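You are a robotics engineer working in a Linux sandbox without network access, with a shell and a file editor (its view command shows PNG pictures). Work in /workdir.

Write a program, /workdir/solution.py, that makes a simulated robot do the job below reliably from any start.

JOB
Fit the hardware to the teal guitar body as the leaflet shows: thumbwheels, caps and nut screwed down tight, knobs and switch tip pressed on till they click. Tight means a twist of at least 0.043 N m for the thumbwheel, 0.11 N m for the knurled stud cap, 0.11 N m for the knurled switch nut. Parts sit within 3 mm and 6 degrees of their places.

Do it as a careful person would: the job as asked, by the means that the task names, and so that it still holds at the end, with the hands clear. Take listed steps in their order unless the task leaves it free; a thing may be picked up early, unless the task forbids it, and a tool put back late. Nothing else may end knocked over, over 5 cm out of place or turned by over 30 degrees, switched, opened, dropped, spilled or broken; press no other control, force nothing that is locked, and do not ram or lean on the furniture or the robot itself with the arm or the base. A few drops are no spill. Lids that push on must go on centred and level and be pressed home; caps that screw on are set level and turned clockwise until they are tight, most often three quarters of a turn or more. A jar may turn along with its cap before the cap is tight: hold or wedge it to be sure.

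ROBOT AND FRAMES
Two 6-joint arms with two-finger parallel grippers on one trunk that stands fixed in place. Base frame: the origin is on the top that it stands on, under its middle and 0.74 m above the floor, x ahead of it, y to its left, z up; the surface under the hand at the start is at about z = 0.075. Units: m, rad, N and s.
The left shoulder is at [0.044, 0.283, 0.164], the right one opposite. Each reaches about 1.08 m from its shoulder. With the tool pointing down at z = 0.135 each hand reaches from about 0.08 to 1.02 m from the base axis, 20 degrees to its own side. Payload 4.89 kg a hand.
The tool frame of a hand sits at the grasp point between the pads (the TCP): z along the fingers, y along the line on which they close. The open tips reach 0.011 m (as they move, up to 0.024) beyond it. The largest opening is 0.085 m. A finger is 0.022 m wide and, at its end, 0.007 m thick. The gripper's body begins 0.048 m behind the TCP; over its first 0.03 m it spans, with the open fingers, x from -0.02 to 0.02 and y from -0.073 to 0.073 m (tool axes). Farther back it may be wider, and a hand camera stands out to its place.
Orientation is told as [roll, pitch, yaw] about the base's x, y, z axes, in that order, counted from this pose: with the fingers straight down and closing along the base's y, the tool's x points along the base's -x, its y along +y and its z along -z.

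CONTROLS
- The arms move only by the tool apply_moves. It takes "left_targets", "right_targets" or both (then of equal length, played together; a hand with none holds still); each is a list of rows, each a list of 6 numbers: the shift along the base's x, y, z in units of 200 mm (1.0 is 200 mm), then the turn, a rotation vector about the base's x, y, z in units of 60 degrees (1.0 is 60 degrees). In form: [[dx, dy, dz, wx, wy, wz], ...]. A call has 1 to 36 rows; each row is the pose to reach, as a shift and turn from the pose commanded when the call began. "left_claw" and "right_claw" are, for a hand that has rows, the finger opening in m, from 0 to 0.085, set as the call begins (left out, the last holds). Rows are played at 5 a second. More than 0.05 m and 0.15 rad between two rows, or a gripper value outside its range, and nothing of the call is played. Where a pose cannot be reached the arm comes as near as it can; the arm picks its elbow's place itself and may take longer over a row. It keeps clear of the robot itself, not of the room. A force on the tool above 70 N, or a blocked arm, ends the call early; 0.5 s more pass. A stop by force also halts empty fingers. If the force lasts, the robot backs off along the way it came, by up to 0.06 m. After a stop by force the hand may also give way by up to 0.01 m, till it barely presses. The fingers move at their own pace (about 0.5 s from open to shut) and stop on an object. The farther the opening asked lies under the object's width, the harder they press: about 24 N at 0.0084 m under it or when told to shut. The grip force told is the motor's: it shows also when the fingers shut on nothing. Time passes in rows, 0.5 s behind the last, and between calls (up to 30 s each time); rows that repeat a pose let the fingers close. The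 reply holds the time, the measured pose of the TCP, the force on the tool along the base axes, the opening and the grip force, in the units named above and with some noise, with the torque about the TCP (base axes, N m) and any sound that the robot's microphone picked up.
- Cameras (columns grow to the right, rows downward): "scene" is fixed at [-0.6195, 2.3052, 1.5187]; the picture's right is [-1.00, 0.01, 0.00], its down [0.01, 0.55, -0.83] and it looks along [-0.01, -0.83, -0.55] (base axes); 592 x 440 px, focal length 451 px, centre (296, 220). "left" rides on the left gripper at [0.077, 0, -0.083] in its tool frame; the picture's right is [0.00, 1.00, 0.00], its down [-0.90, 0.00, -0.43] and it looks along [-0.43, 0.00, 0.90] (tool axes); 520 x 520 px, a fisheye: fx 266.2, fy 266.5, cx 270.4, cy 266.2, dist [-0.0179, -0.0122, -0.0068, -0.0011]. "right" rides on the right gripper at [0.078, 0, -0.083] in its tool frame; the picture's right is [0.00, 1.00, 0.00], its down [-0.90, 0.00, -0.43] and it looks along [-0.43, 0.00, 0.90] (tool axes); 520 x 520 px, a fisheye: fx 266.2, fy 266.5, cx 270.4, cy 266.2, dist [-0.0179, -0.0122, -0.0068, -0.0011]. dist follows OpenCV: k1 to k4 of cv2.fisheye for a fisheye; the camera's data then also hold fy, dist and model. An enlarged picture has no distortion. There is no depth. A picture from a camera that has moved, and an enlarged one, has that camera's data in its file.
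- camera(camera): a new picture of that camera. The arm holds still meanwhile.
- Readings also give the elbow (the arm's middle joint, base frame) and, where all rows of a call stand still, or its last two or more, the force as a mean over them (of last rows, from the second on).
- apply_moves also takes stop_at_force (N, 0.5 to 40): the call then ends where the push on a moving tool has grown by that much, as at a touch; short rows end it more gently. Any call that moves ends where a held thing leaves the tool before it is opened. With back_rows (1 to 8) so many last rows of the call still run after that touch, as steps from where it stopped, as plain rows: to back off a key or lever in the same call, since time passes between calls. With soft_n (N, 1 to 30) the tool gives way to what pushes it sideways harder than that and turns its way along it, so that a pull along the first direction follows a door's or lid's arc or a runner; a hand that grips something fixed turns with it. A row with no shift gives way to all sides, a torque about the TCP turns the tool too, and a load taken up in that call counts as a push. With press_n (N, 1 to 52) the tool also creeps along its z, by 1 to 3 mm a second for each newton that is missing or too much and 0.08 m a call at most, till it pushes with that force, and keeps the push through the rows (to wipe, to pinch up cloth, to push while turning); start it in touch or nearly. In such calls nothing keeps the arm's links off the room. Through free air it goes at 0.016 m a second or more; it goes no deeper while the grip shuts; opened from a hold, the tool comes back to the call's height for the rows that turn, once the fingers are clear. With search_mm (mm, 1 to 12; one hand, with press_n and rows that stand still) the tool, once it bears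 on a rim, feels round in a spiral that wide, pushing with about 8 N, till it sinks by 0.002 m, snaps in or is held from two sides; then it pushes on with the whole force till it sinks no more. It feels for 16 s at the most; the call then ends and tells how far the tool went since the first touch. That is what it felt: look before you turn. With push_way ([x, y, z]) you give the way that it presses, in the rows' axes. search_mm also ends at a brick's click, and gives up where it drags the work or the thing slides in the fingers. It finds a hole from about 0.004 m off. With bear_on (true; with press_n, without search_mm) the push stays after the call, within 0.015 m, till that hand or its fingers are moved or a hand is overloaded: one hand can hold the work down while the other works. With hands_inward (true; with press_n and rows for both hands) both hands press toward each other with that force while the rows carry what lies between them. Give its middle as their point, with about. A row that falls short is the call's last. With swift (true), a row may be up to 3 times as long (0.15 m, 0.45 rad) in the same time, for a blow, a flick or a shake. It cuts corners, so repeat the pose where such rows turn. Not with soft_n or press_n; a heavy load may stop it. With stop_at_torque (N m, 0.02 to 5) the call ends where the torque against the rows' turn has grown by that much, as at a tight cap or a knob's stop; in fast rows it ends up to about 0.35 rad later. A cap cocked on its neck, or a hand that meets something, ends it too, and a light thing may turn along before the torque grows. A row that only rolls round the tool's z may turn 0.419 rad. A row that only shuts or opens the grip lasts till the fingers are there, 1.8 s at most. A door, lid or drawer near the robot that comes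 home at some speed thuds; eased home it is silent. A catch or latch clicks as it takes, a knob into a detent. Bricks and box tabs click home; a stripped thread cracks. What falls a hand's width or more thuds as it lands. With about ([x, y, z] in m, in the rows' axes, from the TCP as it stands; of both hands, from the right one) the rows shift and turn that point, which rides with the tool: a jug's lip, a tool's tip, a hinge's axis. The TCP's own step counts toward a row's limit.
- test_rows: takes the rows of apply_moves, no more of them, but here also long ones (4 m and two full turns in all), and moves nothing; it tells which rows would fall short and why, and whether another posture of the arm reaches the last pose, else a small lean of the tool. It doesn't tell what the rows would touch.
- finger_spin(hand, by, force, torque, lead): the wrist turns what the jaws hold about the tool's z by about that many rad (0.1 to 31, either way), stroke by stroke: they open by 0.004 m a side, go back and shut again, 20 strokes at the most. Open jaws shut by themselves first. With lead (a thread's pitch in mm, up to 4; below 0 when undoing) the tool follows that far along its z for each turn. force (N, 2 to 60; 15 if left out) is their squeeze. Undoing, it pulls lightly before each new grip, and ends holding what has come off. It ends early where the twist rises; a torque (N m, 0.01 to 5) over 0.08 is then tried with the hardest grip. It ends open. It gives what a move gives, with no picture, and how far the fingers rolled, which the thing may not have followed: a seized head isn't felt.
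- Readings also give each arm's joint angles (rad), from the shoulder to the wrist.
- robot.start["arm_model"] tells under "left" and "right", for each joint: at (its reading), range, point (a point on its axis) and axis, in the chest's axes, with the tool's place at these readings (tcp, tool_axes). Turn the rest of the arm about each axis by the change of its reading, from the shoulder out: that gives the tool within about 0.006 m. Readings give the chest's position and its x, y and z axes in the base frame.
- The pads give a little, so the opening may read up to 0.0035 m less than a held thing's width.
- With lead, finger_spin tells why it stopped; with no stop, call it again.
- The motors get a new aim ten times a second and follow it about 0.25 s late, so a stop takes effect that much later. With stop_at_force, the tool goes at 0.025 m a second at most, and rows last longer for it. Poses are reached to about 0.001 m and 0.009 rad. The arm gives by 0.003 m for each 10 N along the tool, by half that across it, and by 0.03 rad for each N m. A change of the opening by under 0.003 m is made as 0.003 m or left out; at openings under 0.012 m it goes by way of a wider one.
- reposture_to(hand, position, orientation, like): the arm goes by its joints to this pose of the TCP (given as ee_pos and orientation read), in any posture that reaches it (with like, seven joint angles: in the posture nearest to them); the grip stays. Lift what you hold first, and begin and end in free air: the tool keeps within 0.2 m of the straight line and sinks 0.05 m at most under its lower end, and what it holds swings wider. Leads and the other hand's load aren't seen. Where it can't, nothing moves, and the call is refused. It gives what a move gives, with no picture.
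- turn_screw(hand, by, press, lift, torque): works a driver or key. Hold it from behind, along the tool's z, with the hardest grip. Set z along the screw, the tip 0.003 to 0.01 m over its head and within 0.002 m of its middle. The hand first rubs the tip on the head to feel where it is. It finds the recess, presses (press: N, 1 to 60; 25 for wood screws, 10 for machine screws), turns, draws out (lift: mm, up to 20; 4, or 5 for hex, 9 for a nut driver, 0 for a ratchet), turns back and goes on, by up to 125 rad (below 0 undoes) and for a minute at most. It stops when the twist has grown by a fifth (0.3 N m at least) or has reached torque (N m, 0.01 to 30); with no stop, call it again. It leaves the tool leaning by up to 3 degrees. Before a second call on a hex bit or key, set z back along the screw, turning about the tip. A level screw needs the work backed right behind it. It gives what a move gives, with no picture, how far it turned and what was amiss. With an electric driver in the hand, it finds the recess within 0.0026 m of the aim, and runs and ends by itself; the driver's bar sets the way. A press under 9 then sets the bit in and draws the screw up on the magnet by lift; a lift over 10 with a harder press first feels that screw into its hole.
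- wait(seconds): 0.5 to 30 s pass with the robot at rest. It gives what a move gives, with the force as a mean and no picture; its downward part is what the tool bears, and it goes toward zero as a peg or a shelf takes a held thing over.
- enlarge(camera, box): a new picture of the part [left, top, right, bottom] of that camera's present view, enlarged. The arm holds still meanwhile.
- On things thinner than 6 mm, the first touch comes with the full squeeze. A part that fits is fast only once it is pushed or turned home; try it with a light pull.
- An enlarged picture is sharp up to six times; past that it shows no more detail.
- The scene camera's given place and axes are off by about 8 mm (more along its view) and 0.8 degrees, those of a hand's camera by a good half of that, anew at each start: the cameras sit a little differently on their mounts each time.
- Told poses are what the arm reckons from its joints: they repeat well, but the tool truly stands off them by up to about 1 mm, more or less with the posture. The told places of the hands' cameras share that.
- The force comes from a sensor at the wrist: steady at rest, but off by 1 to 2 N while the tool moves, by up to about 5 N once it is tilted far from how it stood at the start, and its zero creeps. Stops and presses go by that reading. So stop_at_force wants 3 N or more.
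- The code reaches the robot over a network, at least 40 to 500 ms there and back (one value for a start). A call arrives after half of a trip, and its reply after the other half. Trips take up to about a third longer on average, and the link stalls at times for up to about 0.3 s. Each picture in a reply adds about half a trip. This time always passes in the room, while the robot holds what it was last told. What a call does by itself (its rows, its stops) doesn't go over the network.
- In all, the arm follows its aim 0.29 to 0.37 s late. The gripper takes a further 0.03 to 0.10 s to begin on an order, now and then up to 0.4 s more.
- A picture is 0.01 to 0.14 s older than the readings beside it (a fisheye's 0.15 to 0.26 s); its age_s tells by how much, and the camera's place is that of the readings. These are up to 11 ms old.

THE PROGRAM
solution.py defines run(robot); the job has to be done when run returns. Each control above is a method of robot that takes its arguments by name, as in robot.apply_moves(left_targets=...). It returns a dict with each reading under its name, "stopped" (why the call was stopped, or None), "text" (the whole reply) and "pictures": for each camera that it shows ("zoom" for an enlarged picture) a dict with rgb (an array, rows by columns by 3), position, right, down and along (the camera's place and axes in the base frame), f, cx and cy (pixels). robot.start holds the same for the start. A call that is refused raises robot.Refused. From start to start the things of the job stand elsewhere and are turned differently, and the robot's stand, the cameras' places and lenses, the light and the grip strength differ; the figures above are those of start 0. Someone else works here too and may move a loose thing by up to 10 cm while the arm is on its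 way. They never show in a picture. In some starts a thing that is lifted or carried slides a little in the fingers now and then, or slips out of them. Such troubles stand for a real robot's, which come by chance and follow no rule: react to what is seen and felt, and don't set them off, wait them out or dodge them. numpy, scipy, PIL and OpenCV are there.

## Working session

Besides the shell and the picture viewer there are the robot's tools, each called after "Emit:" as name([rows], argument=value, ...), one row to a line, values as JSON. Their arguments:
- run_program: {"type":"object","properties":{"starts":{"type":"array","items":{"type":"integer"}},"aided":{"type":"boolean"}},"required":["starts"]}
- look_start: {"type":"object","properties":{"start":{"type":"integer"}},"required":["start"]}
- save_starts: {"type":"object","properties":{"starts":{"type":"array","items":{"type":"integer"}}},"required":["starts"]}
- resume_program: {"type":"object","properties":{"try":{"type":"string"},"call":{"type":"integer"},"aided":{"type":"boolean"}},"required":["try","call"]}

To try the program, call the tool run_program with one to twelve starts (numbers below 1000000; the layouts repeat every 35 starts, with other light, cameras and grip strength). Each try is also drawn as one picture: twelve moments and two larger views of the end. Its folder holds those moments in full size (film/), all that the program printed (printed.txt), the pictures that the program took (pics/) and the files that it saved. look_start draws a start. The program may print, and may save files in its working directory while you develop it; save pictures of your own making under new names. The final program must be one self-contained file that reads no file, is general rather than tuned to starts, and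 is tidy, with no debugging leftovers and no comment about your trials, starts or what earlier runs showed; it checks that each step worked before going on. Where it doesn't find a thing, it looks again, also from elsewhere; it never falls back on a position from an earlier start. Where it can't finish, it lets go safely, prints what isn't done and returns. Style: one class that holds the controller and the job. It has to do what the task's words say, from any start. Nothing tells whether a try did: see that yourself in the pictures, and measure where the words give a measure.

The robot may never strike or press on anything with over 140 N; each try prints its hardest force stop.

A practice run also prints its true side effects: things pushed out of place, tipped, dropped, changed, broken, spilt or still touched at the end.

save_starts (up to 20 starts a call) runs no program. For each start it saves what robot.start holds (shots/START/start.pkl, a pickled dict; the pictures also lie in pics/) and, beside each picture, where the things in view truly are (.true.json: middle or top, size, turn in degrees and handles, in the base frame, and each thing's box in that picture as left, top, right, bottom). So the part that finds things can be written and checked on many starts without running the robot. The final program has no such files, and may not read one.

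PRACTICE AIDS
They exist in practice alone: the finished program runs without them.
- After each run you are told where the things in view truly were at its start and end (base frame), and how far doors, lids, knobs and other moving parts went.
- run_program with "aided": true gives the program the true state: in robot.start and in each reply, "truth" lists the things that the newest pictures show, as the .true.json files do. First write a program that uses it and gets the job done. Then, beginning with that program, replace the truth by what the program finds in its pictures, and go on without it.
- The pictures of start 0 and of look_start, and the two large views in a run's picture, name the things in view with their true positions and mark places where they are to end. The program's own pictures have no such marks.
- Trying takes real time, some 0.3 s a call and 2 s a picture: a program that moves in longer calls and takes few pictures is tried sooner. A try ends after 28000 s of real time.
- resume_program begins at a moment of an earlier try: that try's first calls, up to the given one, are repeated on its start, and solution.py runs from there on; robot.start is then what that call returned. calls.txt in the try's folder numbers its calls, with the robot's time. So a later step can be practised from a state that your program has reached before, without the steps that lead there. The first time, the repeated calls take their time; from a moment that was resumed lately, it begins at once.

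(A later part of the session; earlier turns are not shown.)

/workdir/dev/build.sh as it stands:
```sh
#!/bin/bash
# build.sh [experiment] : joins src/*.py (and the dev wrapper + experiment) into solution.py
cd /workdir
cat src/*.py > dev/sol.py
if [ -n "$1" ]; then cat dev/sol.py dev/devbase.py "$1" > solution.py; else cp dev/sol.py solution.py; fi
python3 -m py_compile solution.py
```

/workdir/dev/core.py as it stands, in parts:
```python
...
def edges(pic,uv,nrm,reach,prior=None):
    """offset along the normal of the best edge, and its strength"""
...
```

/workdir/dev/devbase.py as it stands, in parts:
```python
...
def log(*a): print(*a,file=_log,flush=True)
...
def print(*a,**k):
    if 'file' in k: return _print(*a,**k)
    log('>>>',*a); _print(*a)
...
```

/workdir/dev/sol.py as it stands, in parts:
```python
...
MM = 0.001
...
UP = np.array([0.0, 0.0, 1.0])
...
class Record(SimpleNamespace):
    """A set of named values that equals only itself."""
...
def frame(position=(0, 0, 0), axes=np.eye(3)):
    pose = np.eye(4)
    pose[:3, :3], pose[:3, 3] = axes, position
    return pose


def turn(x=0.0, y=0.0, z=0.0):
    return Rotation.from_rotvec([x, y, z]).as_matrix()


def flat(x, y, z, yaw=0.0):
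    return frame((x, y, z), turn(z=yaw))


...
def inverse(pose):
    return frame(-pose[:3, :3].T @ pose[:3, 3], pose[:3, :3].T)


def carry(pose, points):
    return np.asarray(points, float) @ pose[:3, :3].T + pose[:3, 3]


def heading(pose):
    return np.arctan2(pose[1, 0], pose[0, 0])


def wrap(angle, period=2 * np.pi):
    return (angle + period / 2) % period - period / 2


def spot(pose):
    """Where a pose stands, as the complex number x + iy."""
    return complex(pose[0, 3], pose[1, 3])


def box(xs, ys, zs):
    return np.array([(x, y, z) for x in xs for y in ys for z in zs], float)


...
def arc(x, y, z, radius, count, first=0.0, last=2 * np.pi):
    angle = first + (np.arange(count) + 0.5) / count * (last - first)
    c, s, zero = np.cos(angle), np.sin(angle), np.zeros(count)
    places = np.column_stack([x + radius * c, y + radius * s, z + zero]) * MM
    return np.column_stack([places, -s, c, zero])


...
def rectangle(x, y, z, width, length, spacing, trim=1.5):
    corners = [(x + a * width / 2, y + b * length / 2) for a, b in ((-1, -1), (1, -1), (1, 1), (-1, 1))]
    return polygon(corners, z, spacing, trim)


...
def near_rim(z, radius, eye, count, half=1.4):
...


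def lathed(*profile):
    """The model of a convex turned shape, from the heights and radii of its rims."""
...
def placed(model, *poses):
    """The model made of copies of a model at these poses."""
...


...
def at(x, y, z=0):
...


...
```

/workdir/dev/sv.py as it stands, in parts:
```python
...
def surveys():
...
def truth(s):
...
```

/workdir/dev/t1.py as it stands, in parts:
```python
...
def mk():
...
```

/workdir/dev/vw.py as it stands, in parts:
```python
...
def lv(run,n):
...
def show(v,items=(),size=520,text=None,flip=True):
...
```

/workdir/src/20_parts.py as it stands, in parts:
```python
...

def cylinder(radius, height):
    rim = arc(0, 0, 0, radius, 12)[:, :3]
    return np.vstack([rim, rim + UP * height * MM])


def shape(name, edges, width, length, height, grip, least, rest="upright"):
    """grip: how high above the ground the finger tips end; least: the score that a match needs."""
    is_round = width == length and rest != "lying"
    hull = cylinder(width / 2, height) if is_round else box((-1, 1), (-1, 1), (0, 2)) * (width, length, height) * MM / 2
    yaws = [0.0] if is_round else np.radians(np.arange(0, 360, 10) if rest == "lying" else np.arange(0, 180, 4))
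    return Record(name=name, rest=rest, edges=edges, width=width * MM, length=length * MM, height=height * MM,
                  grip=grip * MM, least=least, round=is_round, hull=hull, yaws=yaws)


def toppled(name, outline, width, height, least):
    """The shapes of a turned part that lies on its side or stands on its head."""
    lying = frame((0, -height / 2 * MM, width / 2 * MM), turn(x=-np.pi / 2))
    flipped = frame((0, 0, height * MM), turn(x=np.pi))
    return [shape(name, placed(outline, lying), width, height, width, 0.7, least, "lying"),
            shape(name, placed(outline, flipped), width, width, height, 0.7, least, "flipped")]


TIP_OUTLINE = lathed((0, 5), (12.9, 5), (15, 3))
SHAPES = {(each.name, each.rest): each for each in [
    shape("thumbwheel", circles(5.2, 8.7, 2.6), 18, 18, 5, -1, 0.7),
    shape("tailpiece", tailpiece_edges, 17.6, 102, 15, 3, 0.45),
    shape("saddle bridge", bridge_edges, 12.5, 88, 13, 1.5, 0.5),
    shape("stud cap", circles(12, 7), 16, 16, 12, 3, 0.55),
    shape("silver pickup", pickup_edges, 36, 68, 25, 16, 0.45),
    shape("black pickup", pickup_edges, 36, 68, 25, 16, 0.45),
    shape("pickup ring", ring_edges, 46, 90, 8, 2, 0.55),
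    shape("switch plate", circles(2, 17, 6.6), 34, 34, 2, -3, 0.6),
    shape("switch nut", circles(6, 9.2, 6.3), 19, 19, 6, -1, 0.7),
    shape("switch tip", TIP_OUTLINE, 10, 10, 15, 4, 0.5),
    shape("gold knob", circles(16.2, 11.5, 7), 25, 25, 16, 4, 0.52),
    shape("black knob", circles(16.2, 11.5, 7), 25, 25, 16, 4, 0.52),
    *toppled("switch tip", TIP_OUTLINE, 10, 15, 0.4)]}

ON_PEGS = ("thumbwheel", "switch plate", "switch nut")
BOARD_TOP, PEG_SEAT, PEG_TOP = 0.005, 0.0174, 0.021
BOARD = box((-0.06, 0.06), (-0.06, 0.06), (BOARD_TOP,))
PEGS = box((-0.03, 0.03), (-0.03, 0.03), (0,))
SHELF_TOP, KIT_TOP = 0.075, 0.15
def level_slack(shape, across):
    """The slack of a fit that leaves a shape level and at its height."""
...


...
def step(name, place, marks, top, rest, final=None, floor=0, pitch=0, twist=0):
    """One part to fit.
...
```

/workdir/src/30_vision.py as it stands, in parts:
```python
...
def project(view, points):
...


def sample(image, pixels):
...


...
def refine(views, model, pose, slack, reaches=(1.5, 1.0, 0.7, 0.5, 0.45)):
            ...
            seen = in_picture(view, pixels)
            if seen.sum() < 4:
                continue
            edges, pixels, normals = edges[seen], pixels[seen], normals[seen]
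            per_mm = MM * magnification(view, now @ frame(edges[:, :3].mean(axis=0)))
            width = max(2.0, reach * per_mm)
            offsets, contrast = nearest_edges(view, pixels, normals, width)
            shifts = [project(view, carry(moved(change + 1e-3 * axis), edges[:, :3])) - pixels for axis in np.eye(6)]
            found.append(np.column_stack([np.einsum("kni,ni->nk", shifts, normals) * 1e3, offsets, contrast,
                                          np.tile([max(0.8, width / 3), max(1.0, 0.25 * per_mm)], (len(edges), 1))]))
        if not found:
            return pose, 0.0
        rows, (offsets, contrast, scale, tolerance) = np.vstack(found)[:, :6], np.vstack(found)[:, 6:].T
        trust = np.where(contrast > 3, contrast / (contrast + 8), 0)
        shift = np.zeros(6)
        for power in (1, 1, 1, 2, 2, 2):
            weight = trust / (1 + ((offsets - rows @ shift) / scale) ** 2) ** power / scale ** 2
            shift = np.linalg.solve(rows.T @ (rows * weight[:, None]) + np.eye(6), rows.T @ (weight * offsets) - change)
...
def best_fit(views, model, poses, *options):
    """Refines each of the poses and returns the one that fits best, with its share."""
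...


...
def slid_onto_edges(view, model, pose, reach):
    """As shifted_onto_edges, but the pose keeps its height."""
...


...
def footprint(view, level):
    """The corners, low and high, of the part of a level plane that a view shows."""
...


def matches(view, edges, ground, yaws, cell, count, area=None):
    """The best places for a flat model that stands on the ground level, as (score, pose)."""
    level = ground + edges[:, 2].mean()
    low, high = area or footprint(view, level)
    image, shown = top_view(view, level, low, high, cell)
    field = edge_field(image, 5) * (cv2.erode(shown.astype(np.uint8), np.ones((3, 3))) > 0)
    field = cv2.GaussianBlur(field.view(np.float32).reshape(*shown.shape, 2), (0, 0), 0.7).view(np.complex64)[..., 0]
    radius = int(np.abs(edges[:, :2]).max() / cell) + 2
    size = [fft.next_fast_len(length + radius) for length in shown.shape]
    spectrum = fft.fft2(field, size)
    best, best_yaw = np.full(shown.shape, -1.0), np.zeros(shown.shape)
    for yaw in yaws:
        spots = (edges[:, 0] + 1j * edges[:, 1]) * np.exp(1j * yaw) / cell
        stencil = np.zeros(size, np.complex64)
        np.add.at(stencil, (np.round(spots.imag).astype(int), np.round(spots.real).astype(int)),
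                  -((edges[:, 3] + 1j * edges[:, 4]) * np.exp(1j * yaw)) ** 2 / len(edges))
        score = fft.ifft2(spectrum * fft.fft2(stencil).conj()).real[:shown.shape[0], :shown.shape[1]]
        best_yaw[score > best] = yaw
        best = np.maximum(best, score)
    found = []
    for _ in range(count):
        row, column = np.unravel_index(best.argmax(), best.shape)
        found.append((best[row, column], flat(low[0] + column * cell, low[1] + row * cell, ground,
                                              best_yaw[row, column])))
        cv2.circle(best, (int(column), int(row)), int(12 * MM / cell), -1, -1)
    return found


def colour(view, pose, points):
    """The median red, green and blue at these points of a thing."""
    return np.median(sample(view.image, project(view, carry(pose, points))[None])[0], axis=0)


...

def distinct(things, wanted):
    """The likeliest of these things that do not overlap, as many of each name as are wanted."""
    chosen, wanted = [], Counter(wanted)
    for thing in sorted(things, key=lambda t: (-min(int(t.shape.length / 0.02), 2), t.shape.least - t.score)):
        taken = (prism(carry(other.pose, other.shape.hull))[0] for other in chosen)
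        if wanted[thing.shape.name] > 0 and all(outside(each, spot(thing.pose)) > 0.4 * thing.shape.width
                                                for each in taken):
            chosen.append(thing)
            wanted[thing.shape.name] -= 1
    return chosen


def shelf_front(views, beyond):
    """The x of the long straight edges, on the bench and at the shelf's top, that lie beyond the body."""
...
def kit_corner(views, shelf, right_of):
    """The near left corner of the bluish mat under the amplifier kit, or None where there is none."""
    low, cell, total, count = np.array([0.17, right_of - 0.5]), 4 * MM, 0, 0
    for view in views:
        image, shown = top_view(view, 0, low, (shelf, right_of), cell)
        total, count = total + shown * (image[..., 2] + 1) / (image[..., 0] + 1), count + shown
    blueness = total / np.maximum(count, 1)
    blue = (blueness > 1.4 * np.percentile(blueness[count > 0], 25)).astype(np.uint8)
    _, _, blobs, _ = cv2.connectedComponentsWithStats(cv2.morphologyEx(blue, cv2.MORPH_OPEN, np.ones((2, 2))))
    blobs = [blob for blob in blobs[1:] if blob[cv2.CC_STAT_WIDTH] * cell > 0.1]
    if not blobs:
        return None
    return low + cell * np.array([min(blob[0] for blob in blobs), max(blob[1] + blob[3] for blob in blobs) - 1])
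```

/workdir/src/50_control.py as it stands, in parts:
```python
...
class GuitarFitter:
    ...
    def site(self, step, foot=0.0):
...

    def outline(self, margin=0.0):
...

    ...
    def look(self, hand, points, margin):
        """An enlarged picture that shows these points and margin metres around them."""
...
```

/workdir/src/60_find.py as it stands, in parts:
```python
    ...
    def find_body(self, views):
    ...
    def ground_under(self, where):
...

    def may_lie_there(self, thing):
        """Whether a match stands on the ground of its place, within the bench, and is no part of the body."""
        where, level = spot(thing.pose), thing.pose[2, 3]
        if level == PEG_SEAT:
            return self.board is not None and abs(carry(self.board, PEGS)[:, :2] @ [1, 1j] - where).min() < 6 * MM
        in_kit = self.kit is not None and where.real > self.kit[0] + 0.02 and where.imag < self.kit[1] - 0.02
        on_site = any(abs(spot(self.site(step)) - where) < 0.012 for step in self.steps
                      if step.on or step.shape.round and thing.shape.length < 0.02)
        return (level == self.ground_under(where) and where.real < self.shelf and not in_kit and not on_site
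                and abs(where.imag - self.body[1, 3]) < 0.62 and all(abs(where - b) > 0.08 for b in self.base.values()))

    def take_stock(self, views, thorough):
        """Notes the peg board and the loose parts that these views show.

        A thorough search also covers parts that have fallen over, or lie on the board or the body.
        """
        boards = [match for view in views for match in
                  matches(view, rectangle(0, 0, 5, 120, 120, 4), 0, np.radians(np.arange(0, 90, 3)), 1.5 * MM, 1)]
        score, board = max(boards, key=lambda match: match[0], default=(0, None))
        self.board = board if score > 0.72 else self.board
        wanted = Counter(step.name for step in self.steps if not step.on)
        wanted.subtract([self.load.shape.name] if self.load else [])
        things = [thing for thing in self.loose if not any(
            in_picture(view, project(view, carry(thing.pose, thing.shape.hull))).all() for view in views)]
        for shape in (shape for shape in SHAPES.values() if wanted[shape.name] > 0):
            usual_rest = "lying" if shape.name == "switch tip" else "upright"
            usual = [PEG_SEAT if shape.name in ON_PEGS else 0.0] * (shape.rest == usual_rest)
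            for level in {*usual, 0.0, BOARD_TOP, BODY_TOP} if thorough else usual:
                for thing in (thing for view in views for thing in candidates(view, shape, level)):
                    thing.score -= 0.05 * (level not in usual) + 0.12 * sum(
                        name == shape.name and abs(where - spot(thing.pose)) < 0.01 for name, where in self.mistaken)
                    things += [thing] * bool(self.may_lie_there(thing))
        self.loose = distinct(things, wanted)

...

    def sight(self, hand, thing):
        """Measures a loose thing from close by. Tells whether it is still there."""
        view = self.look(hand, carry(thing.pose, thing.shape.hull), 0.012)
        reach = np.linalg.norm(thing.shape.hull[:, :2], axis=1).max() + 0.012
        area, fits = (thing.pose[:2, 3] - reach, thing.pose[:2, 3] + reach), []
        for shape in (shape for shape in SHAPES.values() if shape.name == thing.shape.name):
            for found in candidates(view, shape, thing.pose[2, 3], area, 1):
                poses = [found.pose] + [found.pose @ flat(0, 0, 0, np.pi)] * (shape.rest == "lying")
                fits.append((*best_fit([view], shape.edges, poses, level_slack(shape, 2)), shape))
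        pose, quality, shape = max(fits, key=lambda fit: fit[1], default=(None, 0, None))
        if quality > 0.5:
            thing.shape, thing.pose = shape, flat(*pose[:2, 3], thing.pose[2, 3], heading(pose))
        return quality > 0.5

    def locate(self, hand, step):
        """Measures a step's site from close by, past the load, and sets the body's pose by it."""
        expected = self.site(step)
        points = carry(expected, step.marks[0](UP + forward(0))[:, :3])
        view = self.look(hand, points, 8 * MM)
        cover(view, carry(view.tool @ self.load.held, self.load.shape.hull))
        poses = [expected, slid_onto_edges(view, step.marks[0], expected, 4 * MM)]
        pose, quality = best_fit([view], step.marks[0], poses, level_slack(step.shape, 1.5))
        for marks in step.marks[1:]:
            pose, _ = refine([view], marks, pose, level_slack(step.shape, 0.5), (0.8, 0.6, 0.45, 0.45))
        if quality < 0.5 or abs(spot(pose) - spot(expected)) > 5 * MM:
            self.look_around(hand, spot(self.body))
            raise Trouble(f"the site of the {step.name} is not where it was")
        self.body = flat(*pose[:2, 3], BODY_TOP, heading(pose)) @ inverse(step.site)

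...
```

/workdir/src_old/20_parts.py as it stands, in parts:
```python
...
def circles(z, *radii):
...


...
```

```bash
cd /workdir && python3 - <<'E'
import re
def sub(f,a,b,n=1):
    t=open(f).read(); assert t.count(a)>=1,(f,a); open(f,'w').write(t.replace(a,b) if n==0 else t.replace(a,b,n))
P='src/20_parts.py'
sub(P,'''def cylinder(radius, height):''','''def knob_edges(eye):
    return np.vstack([arc(0, 0, 16.2, 11.6, 60), arc(0, 0, 16.2, 7, 20)])


def cylinder(radius, height):''')
t=open(P).read()
a=t.index('def shape(name'); b=t.index('ON_PEGS =')
t=t[:a]+'''def shape(name, edges, width, length, height, grip, least, rest="upright"):
    """grip: how high above the ground the finger tips end; least: the score that a match from afar needs."""
    is_round = width == length and rest != "lying"
    hull = cylinder(width / 2, height) if is_round else box((-1, 1), (-1, 1), (0, 2)) * (width, length, height) * MM / 2
    plan = rectangle(0, 0, height / 2, width + 0.5, length, 1.5) if rest == "lying" else edges(UP)
    return Record(name=name, rest=rest, edges=edges, plan=plan, width=width * MM, length=length * MM,
                  height=height * MM, grip=grip * MM, least=least, round=is_round, hull=hull)


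def toppled(name, outline, bore, width, height, least):
    """The shapes of a turned part that lies on its side or stands on its head."""
    def bored(eye):
        return np.vstack([outline(eye), arc(0, 0, 0, bore, 20)]) if eye[2] < 0 else outline(eye)

    lying = frame((0, -height / 2 * MM, width / 2 * MM), turn(x=-np.pi / 2))
    flipped = frame((0, 0, height * MM), turn(x=np.pi))
    return [shape(name, placed(outline, lying), width, height, width, 0.7, least, "lying"),
            shape(name, placed(bored, flipped), width, width, height, 0.7, least, "flipped")]


TIP_OUTLINE = lathed((0, 5), (12.9, 5), (15, 3))
SHAPES = {(each.name, each.rest): each for each in [
    shape("thumbwheel", circles(5.2, 8.7, 2.6), 18, 18, 5, -1, 0.7),
    shape("tailpiece", tailpiece_edges, 17.6, 102, 15, 3, 0.45),
    shape("saddle bridge", bridge_edges, 12.5, 88, 13, 1.5, 0.5),
    shape("stud cap", circles(12, 7), 16, 16, 12, 3, 0.55),
    shape("silver pickup", pickup_edges, 36, 68, 25, 16, 0.45),
    shape("black pickup", pickup_edges, 36, 68, 25, 16, 0.45),
    shape("pickup ring", ring_edges, 46, 90, 8, 2, 0.55),
    shape("switch plate", circles(2, 17, 6.6), 34, 34, 2, -3, 0.6),
    shape("switch nut", circles(6, 9.2, 6.3), 19, 19, 6, -1, 0.7),
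    shape("switch tip", TIP_OUTLINE, 10, 10, 15, 4, 0.55),
    shape("gold knob", knob_edges, 25, 25, 16, 4, 0.58),
    shape("black knob", knob_edges, 25, 25, 16, 4, 0.58),
    *toppled("switch tip", TIP_OUTLINE, 2.1, 10, 15, 0.55)]}

'''+t[b:]
open(P,'w').write(t)
V='src/30_vision.py'
t=open(V).read()
a=t.index('def colour(view'); b=t.index('def distinct(')
t=t[:a]+'''def colours(view, pose, points):
    """The red, green and blue at these points of a thing."""
    return sample(view.image, project(view, carry(pose, points[:, :3]))[None])[0]


def has_its_colour(view, shape, pose):
    """Whether a match has the colours that tell its part from others of a like outline."""
    eye, height = carry(inverse(pose), view.pose[:3, 3]), shape.height / MM
    if shape.name in ("silver pickup", "black pickup"):
        poles = colours(view, pose, box((-9, 9), range(-25, 26, 10), (25.3,)) * MM)
        casing = colours(view, pose, box((0,), range(-25, 26, 5), (25,)) * MM)
        return (np.median(poles[:, 2]) > np.median(casing[:, 2])) == (shape.name == "black pickup")
    if shape.name in ("gold knob", "black knob"):
        top, flank, ground = (colours(view, pose, patch) for patch in (
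            arc(0, 0, 16, 9.5, 24), near_rim(9, 12.2, eye, 12, 0.9), arc(0, 0, 16, 18, 24)))
        if max(np.median(patch @ (1, 0, -1)) for patch in (top, flank)) > 50:
            return shape.name == "gold knob"
        warmth = [patch @ (1, 0, -1) / (patch @ (1, 0, 1) + 1) for patch in (top, ground)]
        return shape.name == "black knob" and np.percentile(abs(warmth[0] - warmth[1]), 60) > 0.075
    if shape.name == "switch tip":
        patches = arc(0, 0, 0.85 * height, 3.8, 12), near_rim(0.5 * height, 4, eye, 8, 0.9)
        return any(red - blue > max(70, 0.42 * red) and (green < 0.72 * red or red > 245)
                   for red, green, blue in (np.median(colours(view, pose, patch), axis=0) for patch in patches))
    return True


def candidates(view, shape, ground):
    """The things of this shape that seem to stand on a level, best first."""
    yaws = [0.0] if shape.round else np.radians(np.arange(0, 180, 10 if shape.length < 0.04 else 4))
    return [Record(shape=shape, pose=pose, score=score)
            for score, pose in matches(view, shape.plan, ground, yaws, (0.7 if shape.length < 0.04 else 1) * MM, 8)
            if score > shape.least and has_its_colour(view, shape, pose)]


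def close_fit(view, shape, pose):
    """The pose near this one in which a shape fits a close view best, and how well it fits."""
    yaws = [0] if shape.round else range(0, 360, 20) if shape.rest == "lying" else (-5, 0, 5)
    poses = [slid_onto_edges(view, shape.edges, pose @ flat(0, 0, 0, np.radians(yaw)), 7 * MM) for yaw in yaws]
    pose, quality = best_fit([view], shape.edges, poses, level_slack(shape, 2))
    return pose, quality * has_its_colour(view, shape, pose)


'''+t[b:]
t=t.replace('def matches(view, edges, ground, yaws, cell, count, area=None):','def matches(view, edges, ground, yaws, cell, count):').replace('low, high = area or footprint(view, level)','low, high = footprint(view, level)')
open(V,'w').write(t)
E
dev/build.sh dev/none.py
cat > dev/t7.py <<'E'
from vw import *
import re,time
rng=np.random.default_rng(0)
def sights(pat='01[47]_*'):
  for run in sorted(glob.glob('/workdir/runs/'+pat)):
    for l in open(run+'/log.txt'):
        m=re.match(r'\s+sight v(\d+) (.+) (upright|lying|flipped) (True|False) \[(.*?)\] r\[(.*?)\] d \[(.*?)\] q (.*)',l)
        if m: yield run,int(m[1]),m[2],m[3],m[4]=='True',np.array(m[5].split(),float)*MM,np.radians(float(m[6].split()[2])),m[8]
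if __name__=='__main__':
  R={}
  for run,n,name,rest,ok,p,yaw,q in sights():
    v=lv(run,n); t0=time.time()
    prior=flat(*(p+np.r_[rng.uniform(-3,3,2)*MM,0]),yaw+rng.uniform(-.07,.07))
    fits=[(*close_fit(v,s,prior),s) for s in SHAPES.values() if s.name==name]
    pose,qq,s=max(fits,key=lambda f:f[1]); d=abs(spot(pose)-complex(*p[:2]))*1000; dy=np.degrees(wrap(heading(pose)-yaw,2*np.pi if rest=='lying' else np.pi))*(not s.round)
    neg=max(close_fit(v,s,prior@at(*(28*np.array([1,1]))) if s.length<.04 else prior@at(15,15)@flat(0,0,0,.6))[1] for s in SHAPES.values() if s.name==name and s.rest=='upright')
    if name=='switch tip' or d>.5 or qq<.75 or abs(dy)>1 or not ok or neg>.45: print(run[-10:],n,name,rest,ok,'->',s.rest,'d%.1f dy%.0f'%(d,dy),['%.2f'%f[1] for f in fits],'neg %.2f'%neg,q,'%.1fs'%(time.time()-t0))
    R.setdefault(name,[]).append(qq)
  for k,x in R.items(): print(k,len(x),np.sort(x)[:4])
E
cd dev && python3 t7.py
```

```text
014_start1 37 tailpiece upright True -> upright d0.0 dy-0 ['0.66'] neg 0.10 ['0.67'] 0.2s
017_start0 33 pickup ring upright False -> upright d9.6 dy8 ['0.30'] neg 0.12 [] 0.2s
017_start0 99 switch tip lying True -> lying d0.1 dy0 ['0.66', '0.97', '0.62'] neg 0.00 ['0.97', '0.73'] 0.6s
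017_start0 101 switch tip lying False -> lying d3.7 dy-1 ['0.56', '0.99', '0.49'] neg 0.00 ['0.45'] 0.7s
017_start0 104 switch tip flipped False -> upright d2.5 dy-0 ['0.00', '0.00', '0.00'] neg 0.00 ['0.48'] 0.8s
017_start0 107 switch tip lying True -> lying d0.1 dy0 ['0.69', '0.99', '0.52'] neg 0.00 ['0.99'] 0.8s
017_start0 108 switch tip lying False -> lying d0.2 dy-0 ['0.59', '0.97', '0.51'] neg 0.00 ['0.45'] 0.8s
017_start0 111 switch tip flipped True -> upright d1.4 dy-0 ['0.00', '0.00', '0.00'] neg 0.00 ['0.62'] 0.7s
017_start0 114 gold knob upright True -> upright d0.1 dy-0 ['0.64'] neg 0.00 ['0.71'] 0.1s
017_start0 128 black knob upright True -> upright d0.0 dy0 ['0.64'] neg 0.00 ['0.73'] 0.1s
017_start0 135 black knob upright False -> upright d2.5 dy-0 ['0.00'] neg 0.00 [] 0.1s
17_start16 63 switch tip lying True -> lying d0.0 dy-0 ['0.53', '1.00', '0.52'] neg 0.00 ['1.00', '0.42'] 0.6s
17_start16 65 switch tip lying True -> lying d0.0 dy-0 ['0.59', '0.99', '0.55'] neg 0.00 ['0.99', '0.69'] 0.5s
17_start16 66 switch tip lying True -> lying d0.0 dy0 ['0.60', '0.99', '0.49'] neg 0.00 ['0.99', '0.59'] 0.6s
17_start16 68 switch tip upright True -> upright d0.0 dy0 ['0.99', '0.54', '0.82'] neg 0.00 ['0.99', '0.54', '0.98'] 0.6s
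17_start16 74 switch tip flipped True -> upright d1.0 dy-0 ['1.00', '0.51', '0.82'] neg 0.00 ['0.59', '0.97'] 0.7s
17_start16 75 switch tip upright True -> upright d0.0 dy0 ['1.00', '0.55', '0.82'] neg 0.00 ['1.00', '0.98'] 0.7s
17_start16 76 switch tip upright True -> upright d0.0 dy0 ['0.99', '0.50', '0.83'] neg 0.00 ['0.99', '0.53', '0.98'] 0.7s
17_start16 89 gold knob upright True -> upright d0.4 dy0 ['0.61'] neg 0.00 ['0.78'] 0.1s
17_start16 91 gold knob upright True -> upright d0.0 dy0 ['0.71'] neg 0.00 ['0.84'] 0.1s
017_start2 91 switch tip lying True -> lying d0.0 dy-0 ['0.65', '1.00', '0.60'] neg 0.00 ['1.00', '0.75'] 0.7s
017_start2 93 switch tip lying True -> upright d0.3 dy0 ['0.97', '0.59', '0.81'] neg 0.00 ['0.55'] 0.7s
017_start2 94 switch tip lying True -> upright d0.3 dy0 ['0.97', '0.53', '0.81'] neg 0.00 ['0.59'] 0.7s
017_start2 96 switch tip flipped True -> upright d1.2 dy-0 ['0.99', '0.70', '0.83'] neg 0.00 ['0.98'] 0.6s
017_start2 97 switch tip flipped True -> upright d1.2 dy-0 ['0.99', '0.63', '0.82'] neg 0.00 ['0.98'] 0.6s
017_start2 101 switch tip lying True -> lying d0.0 dy-0 ['0.65', '0.99', '0.56'] neg 0.00 ['0.99', '0.69'] 0.6s
017_start2 103 switch tip flipped True -> upright d1.0 dy0 ['0.97', '0.58', '0.82'] neg 0.00 ['0.58', '0.97'] 0.6s
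017_start2 104 switch tip upright True -> upright d0.1 dy-0 ['0.99', '0.56', '0.82'] neg 0.00 ['0.99', '0.56', '0.97'] 0.6s
017_start2 105 switch tip lying True -> upright d0.3 dy-0 ['0.97', '0.54', '0.81'] neg 0.00 ['0.55'] 0.6s
017_start2 106 switch tip lying True -> upright d0.4 dy0 ['1.00', '0.55', '0.82'] neg 0.00 ['0.55'] 0.6s
017_start2 108 switch tip flipped True -> upright d1.3 dy-0 ['0.99', '0.68', '0.82'] neg 0.00 ['0.97'] 0.7s
017_start2 109 switch tip upright True -> upright d0.0 dy0 ['0.99', '0.49', '0.83'] neg 0.00 ['0.99', '0.97'] 0.8s
017_start2 110 switch tip flipped True -> upright d1.0 dy-0 ['0.97', '0.54', '0.81'] neg 0.00 ['0.51', '0.97'] 0.7s
017_start2 111 switch tip flipped True -> upright d1.2 dy0 ['0.99', '0.46', '0.82'] neg 0.00 ['0.98'] 0.7s
017_start2 114 switch tip lying True -> lying d0.0 dy0 ['0.68', '0.99', '0.58'] neg 0.00 ['0.99', '0.67'] 0.7s
017_start2 116 switch tip upright True -> upright d0.0 dy-0 ['0.97', '0.49', '0.82'] neg 0.00 ['0.97', '0.53', '0.97'] 0.7s
017_start2 124 gold knob upright True -> upright d0.1 dy0 ['0.72'] neg 0.00 ['0.85'] 0.1s
017_start2 131 gold knob upright True -> upright d0.1 dy0 ['0.68'] neg 0.00 ['0.75'] 0.1s
017_start3 95 switch tip flipped True -> upright d1.4 dy0 ['0.00', '0.00', '0.00'] neg 0.00 ['0.56'] 0.6s
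017_start3 98 switch tip flipped False -> upright d1.4 dy0 ['0.00', '0.00', '0.00'] neg 0.00 ['0.48'] 0.6s
017_start3 101 switch tip flipped False -> upright d1.9 dy0 ['0.47', '0.00', '0.00'] neg 0.00 ['0.50'] 0.6s
017_start3 104 switch tip flipped True -> upright d1.3 dy0 ['0.00', '0.00', '0.00'] neg 0.00 ['0.58'] 0.6s
017_start3 121 black knob upright True -> upright d0.0 dy-0 ['0.70'] neg 0.00 ['0.82'] 0.1s
thumbwheel 8 [0.91 0.95 0.95 0.98]
tailpiece 3 [0.66 0.92 0.99]
saddle bridge 2 [0.88 0.97]
stud cap 6 [0.97 1.   1.   1.  ]
silver pickup 5 [1. 1. 1. 1.]
black pickup 6 [1. 1. 1. 1.]
pickup ring 10 [0.3  0.98 0.98 0.98]
switch plate 4 [0.99 0.99 1.   1.  ]
switch nut 4 [0.91 0.91 0.93 0.94]
switch tip 33 [0. 0. 0. 0.]
gold knob 11 [0.61 0.64 0.68 0.71]
black knob 8 [0.   0.64 0.7  0.76]
```

```bash
cd /workdir/dev && cat > /tmp/a.py <<'E'
import sys; sys.path.insert(0,'/workdir/dev')
from t7 import *
ims=[]
for run,n,name,rest,ok,p,yaw,q in sights():
    if 'knob' in name and ok or name in('switch nut','stud cap') and len(ims)%3==0:
        v=lv(run,n); s=SHAPES[name,'upright']; pose,qq=close_fit(v,s,flat(*p))
        ims.append(show(v,[(pose,s.edges)],size=330,text='%s %d %.2f'%(run[-7:],n,qq)))
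out(ims[:20],cols=5)
E
python3 /tmp/a.py
```

```text
(no output)
```

View /workdir/pics/m.png

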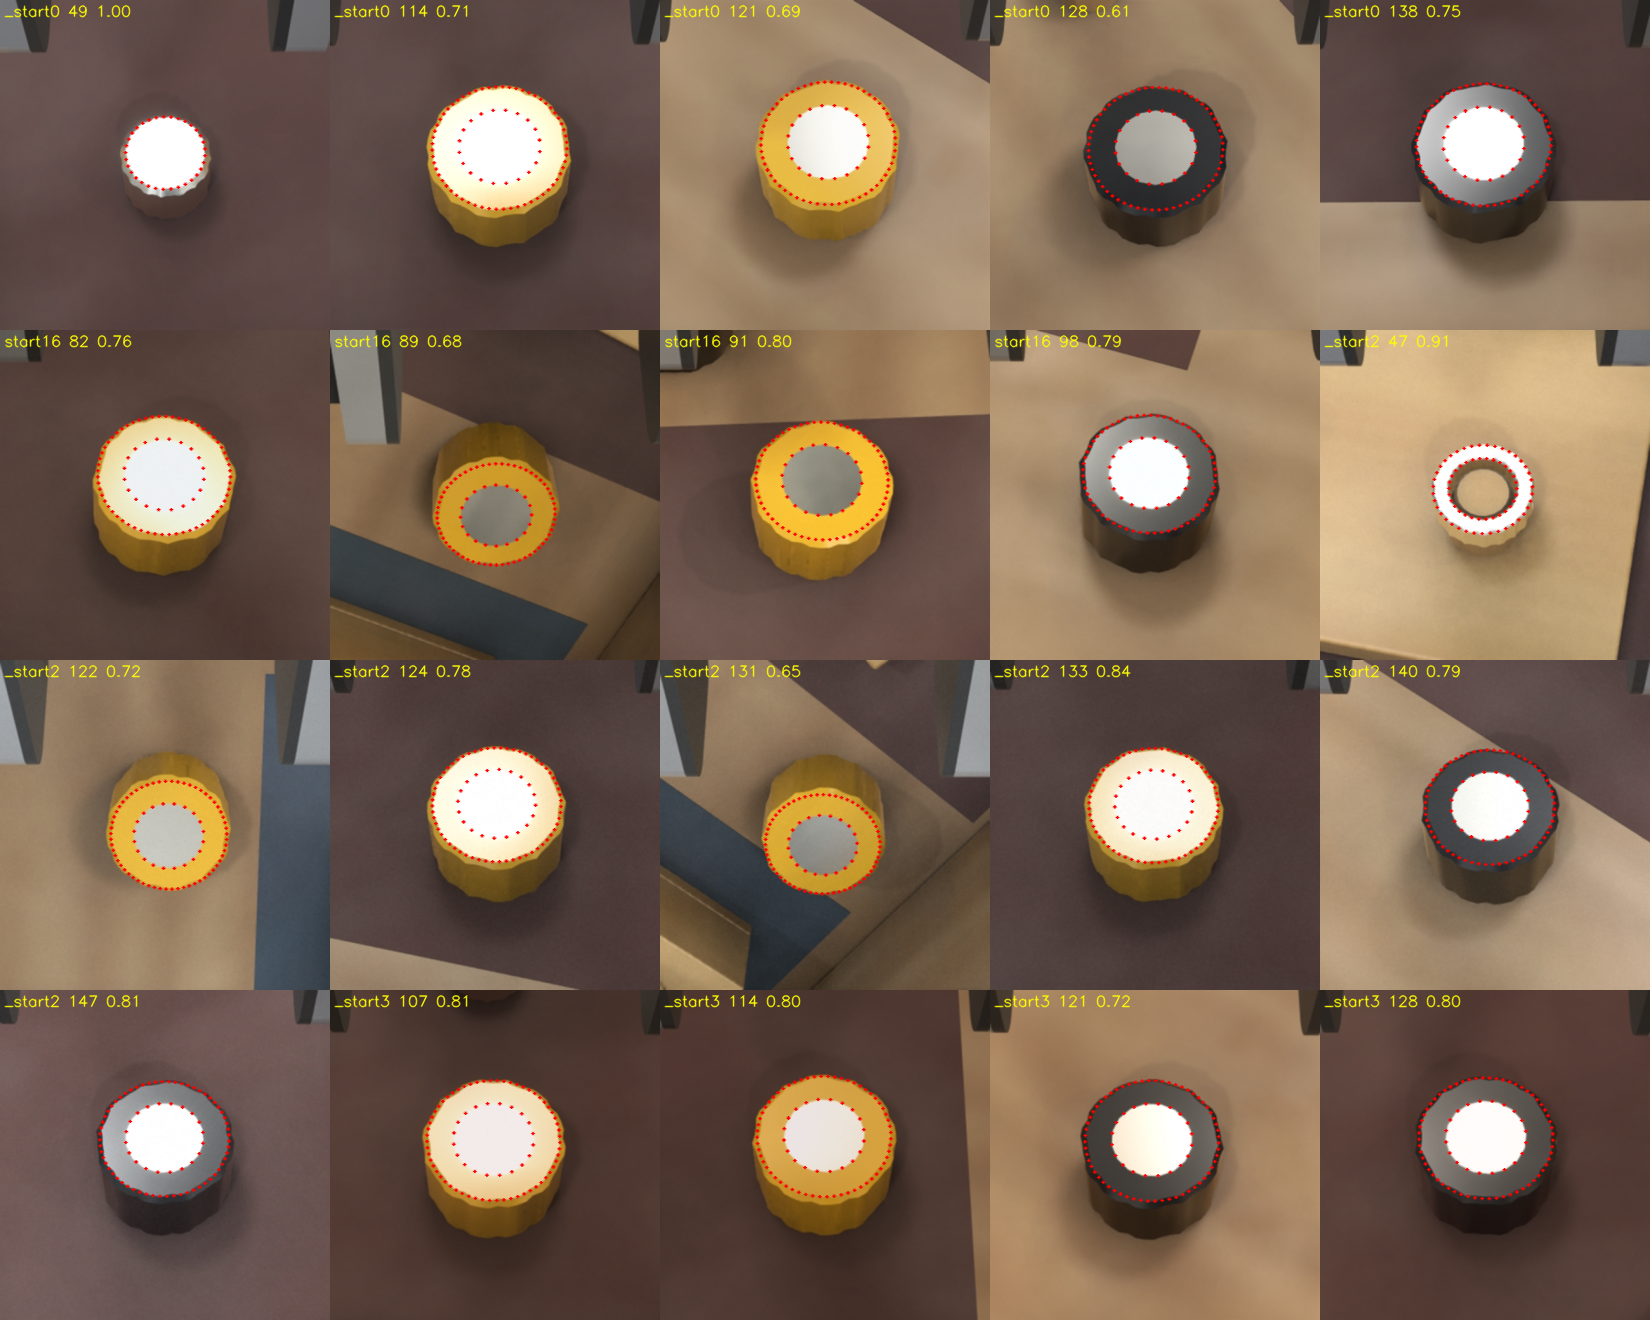

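```bash
cd /workdir && cat > dev/ed.py <<'E'
def sub(f,a,b):
    f='/workdir/'+f; t=open(f).read(); assert t.count(a)==1,(f,t.count(a),a); open(f,'w').write(t.replace(a,b))
def span(f,a,b,new):
    f='/workdir/'+f; t=open(f).read(); i=t.index(a); j=t.index(b,i+1) if b else len(t); open(f,'w').write(t[:i]+new+t[j:])
G,P,V,C,F,J=['src/'+n for n in ('10_geometry.py','20_parts.py','30_vision.py','50_control.py','60_find.py','70_job.py')]
E
cd dev && python3 - <<'E'
from ed import *
sub(P,'arc(0, 0, 16.2, 11.6, 60), arc(0, 0, 16.2, 7, 20)','arc(0, 0, 16.2, 11.6, 54), arc(0, 0, 16.2, 7, 22)')
sub(V,'''            found.append(np.column_stack([np.einsum("kni,ni->nk", shifts, normals) * 1e3, offsets, contrast,
                                          np.tile([max(0.8, width / 3), max(1.0, 0.25 * per_mm)], (len(edges), 1))]))''',
'''            limits = max(0.8, width / 3), max(1.0, 0.25 * per_mm, 0.55 * reach * per_mm)
            found.append(np.column_stack([np.einsum("kni,ni->nk", shifts, normals) * 1e3, offsets, contrast,
                                          np.tile(limits, (len(edges), 1))]))''')
sub(V,'poses, level_slack(shape, 2))\n    return pose, quality *','poses, level_slack(shape, 2), (1.5, 1.0, 0.7, 0.7))\n    return pose, quality *')
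span(V,'    _, _, blobs, _ = cv2.conn',None,'''    _, labels, blobs, _ = cv2.connectedComponentsWithStats(cv2.morphologyEx(blue, cv2.MORPH_OPEN, np.ones((2, 2))))
    wide = blobs[:, cv2.CC_STAT_WIDTH] * cell > 0.1
    rows, columns = np.nonzero(wide[labels] & (labels > 0))
    if len(rows) == 0:
        return None
    edge = np.median([rows[columns == column].max() for column in np.unique(columns)])
    return low + cell * np.array([columns[rows <= edge].min(), edge])
''')
span(F,'    def sight(self','    def locate(','''    def sight(self, hand, thing):
        """Measures a loose thing from close by, and how it rests. Tells whether it is still there."""
        view = self.look(hand, carry(thing.pose, thing.shape.hull), 0.012)
        fits = [(*close_fit(view, shape, thing.pose), shape) for shape in SHAPES.values() if shape.name == thing.shape.name]
        pose, quality, shape = max(fits, key=lambda fit: fit[1])
        if quality > 0.55:
            thing.shape, thing.pose = shape, flat(*pose[:2, 3], thing.pose[2, 3], heading(pose))
        return quality > 0.55

''')
span(F,'    def may_lie_there','    def take_stock','''    def may_lie_there(self, thing):
        """Whether a match stands on the ground of its place, within the bench, and is no peg or part of the body."""
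        where, level = spot(thing.pose), thing.pose[2, 3]
        to_peg = 1 if self.board is None else abs(carry(self.board, PEGS)[:, :2] @ [1, 1j] - where).min()
        if level == PEG_SEAT:
            return to_peg < 6 * MM
        in_kit = self.kit is not None and where.real > self.kit[0] + 0.02 and where.imag < self.kit[1] - 0.02
        on_site = any(abs(spot(self.site(step)) - where) < 0.012 for step in self.steps
                      if step.on or step.shape.round and thing.shape.length < 0.02)
        on_bench = where.real < self.shelf and abs(where.imag - self.body[1, 3]) < 0.62 and all(
            abs(where - base) > 0.08 for base in self.base.values())
        return level == self.ground_under(where) and on_bench and not in_kit and not on_site and to_peg > 0.013

''')
E
cd /workdir; dev/build.sh dev/none.py; cat > dev/t8.py <<'E'
from sv import *
import time,sys
only=sys.argv[1] if len(sys.argv)>1 else ''
for name,s,V in surveys():
    if only not in name: continue
    g=mk(); t0=time.time(); ok=g.find_body(V)
    if not ok: print(s,'no body'); continue
    g.shelf=shelf_front(V,g.outline().real.max()-.01); g.kit=kit_corner(V,g.shelf,g.outline().imag.min()-.02); g.take_stock(V,len(sys.argv)>2)
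    o=[]
    for t in sorted(g.loose,key=lambda t:t.shape.name):
        m=[u for u in truth(s) if abs(u[1]-spot(t.pose))<.005 and u[0]==t.shape.name]
        o.append('%s%s%.0f'%(''.join(w[0] for w in t.shape.name.split()),'' if m else '!',100*t.score))
    print(name[:3],s,len(V),'sh %.3f'%(g.shelf-g.body[0,3]),'kit %.3f %.3f'%tuple(g.kit-g.body[:2,3]) if g.kit is not None else None,len(g.loose),' '.join(o),'%.0fs'%(time.time()-t0))
E
cd dev; (python3 t8.py 012 > /tmp/o1 &  (python3 t8.py 014; python3 t8.py 017; python3 t7.py | tail -12) > /tmp/o2; wait); cat /tmp/o1 /tmp/o2
```

```text
012 1 10 sh 0.176 kit -0.164 -0.445 17 bk92 bk!80 bp78 gk95 gk90 pr90 pr88 sb79 sp77 sc97 sc97 sn96 sp96 st82 t83 t94 t93 20s
012 11 10 sh 0.177 kit -0.161 -0.445 17 bk86 bk!78 bp80 gk95 gk93 pr88 pr82 sb69 sp69 sc91 sc77 sn95 sp95 st87 t92 t94 t92 18s
012 14 10 sh 0.176 kit -0.164 -0.445 17 bk!85 bk79 bp71 gk95 gk94 pr86 pr83 sb77 sp74 sc93 sc93 sn94 sp95 st90 t88 t93 t92 17s
012 16 10 sh 0.176 kit -0.164 -0.445 17 bk!85 bk74 bp77 gk95 gk94 pr82 pr82 sb65 sp71 sc98 sc94 sn95 sp95 st87 t92 t92 t91 19s
012 2 10 sh 0.176 kit -0.164 -0.445 17 bk!89 bk67 bp76 gk93 gk92 pr86 pr83 sb88 sp74 sc96 sc96 sn94 sp94 st72 t89 t93 t93 19s
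012 3 10 sh 0.177 kit -0.164 -0.445 17 bk87 bk!86 bp77 gk96 gk96 pr90 pr88 sb81 sp66 sc97 sc96 sn96 sp95 st80 t90 t95 t94 18s
012 4 10 sh 0.177 kit -0.163 -0.445 17 bk!89 bk75 bp79 gk95 gk90 pr89 pr88 sb85 sp73 sc96 sc94 sn94 sp95 st79 t55 t93 t93 19s
012 5 10 sh 0.176 kit -0.166 -0.445 17 bk!83 bk80 bp71 gk95 gk95 pr89 pr85 sb90 sp71 sc97 sc96 sn95 sp96 st90 t80 t94 t91 18s
012 6 10 sh 0.177 kit -0.166 -0.445 17 bk83 bk!82 bp77 gk94 gk94 pr91 pr89 sb89 sp75 sc97 sc97 sn95 sp96 st87 t85 t94 t92 18s
012 7 10 sh 0.176 kit -0.164 -0.445 17 bk91 bk!84 bp76 gk95 gk93 pr87 pr82 sb75 sp77 sc97 sc95 sn94 sp94 st89 t56 t93 t92 20s
012 8 10 sh 0.176 kit -0.162 -0.445 17 bk87 bk82 bp76 gk92 gk89 pr88 pr88 sb92 sp69 sc96 sc95 sn95 sp95 st88 t77 t93 t92 17s
012 9 10 sh 0.176 kit -0.164 -0.445 17 bk86 bk86 bp75 gk91 gk91 pr88 pr87 sb84 sp77 sc96 sc89 sn94 sp94 st85 t93 t91 t88 17s
014 0 10 sh 0.176 kit -0.164 -0.445 17 bk90 bk!89 bp79 gk96 gk91 pr89 pr82 sb92 sp69 sc97 sc96 sn95 sp95 st79 t85 t93 t91 19s
014 1 10 sh 0.176 kit -0.164 -0.445 17 bk91 bk!81 bp77 gk95 gk91 pr89 pr88 sb78 sp71 sc98 sc96 sn95 sp96 st82 t83 t93 t93 19s
014 14 10 sh 0.176 kit -0.165 -0.445 17 bk!83 bk76 bp75 gk95 gk93 pr84 pr83 sb78 sp76 sc94 sc94 sn95 sp95 st89 t91 t93 t93 17s
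014 7 10 sh 0.176 kit -0.164 -0.445 17 bk90 bk!85 bp76 gk94 gk93 pr86 pr82 sb75 sp77 sc97 sc94 sn94 sp94 st88 t55 t91 t90 19s
017 0 10 sh 0.176 kit -0.164 -0.445 17 bk90 bk!89 bp79 gk95 gk87 pr90 pr83 sb92 sp64 sc97 sc96 sn95 sp95 st79 t87 t93 t92 18s
017 16 10 sh 0.177 kit -0.164 -0.445 17 bk!86 bk74 bp76 gk95 gk92 pr83 pr82 sb65 sp71 sc97 sc95 sn96 sp95 st86 t93 t92 t92 19s
017 2 10 sh 0.176 kit -0.164 -0.445 17 bk!88 bk71 bp75 gk94 gk92 pr87 pr82 sb89 sp73 sc97 sc97 sn94 sp95 st72 t87 t92 t92 20s
017 3 10 sh 0.177 kit -0.164 -0.445 17 bk!87 bk86 bp76 gk96 gk95 pr89 pr88 sb81 sp70 sc97 sc97 sn97 sp95 st80 t90 t95 t94 17s
thumbwheel 8 [0.95 0.95 0.95 0.98]
tailpiece 3 [0.77 1.   1.  ]
saddle bridge 2 [0.98 1.  ]
stud cap 6 [1. 1. 1. 1.]
silver pickup 5 [1. 1. 1. 1.]
black pickup 6 [1. 1. 1. 1.]
pickup ring 10 [0.31 0.98 1.   1.  ]
switch plate 4 [1. 1. 1. 1.]
switch nut 4 [0.99 0.99 0.99 1.  ]
switch tip 33 [0. 0. 0. 0.]
gold knob 11 [0.83 0.84 0.87 0.87]
black knob 8 [0.   0.78 0.89 0.91]
```

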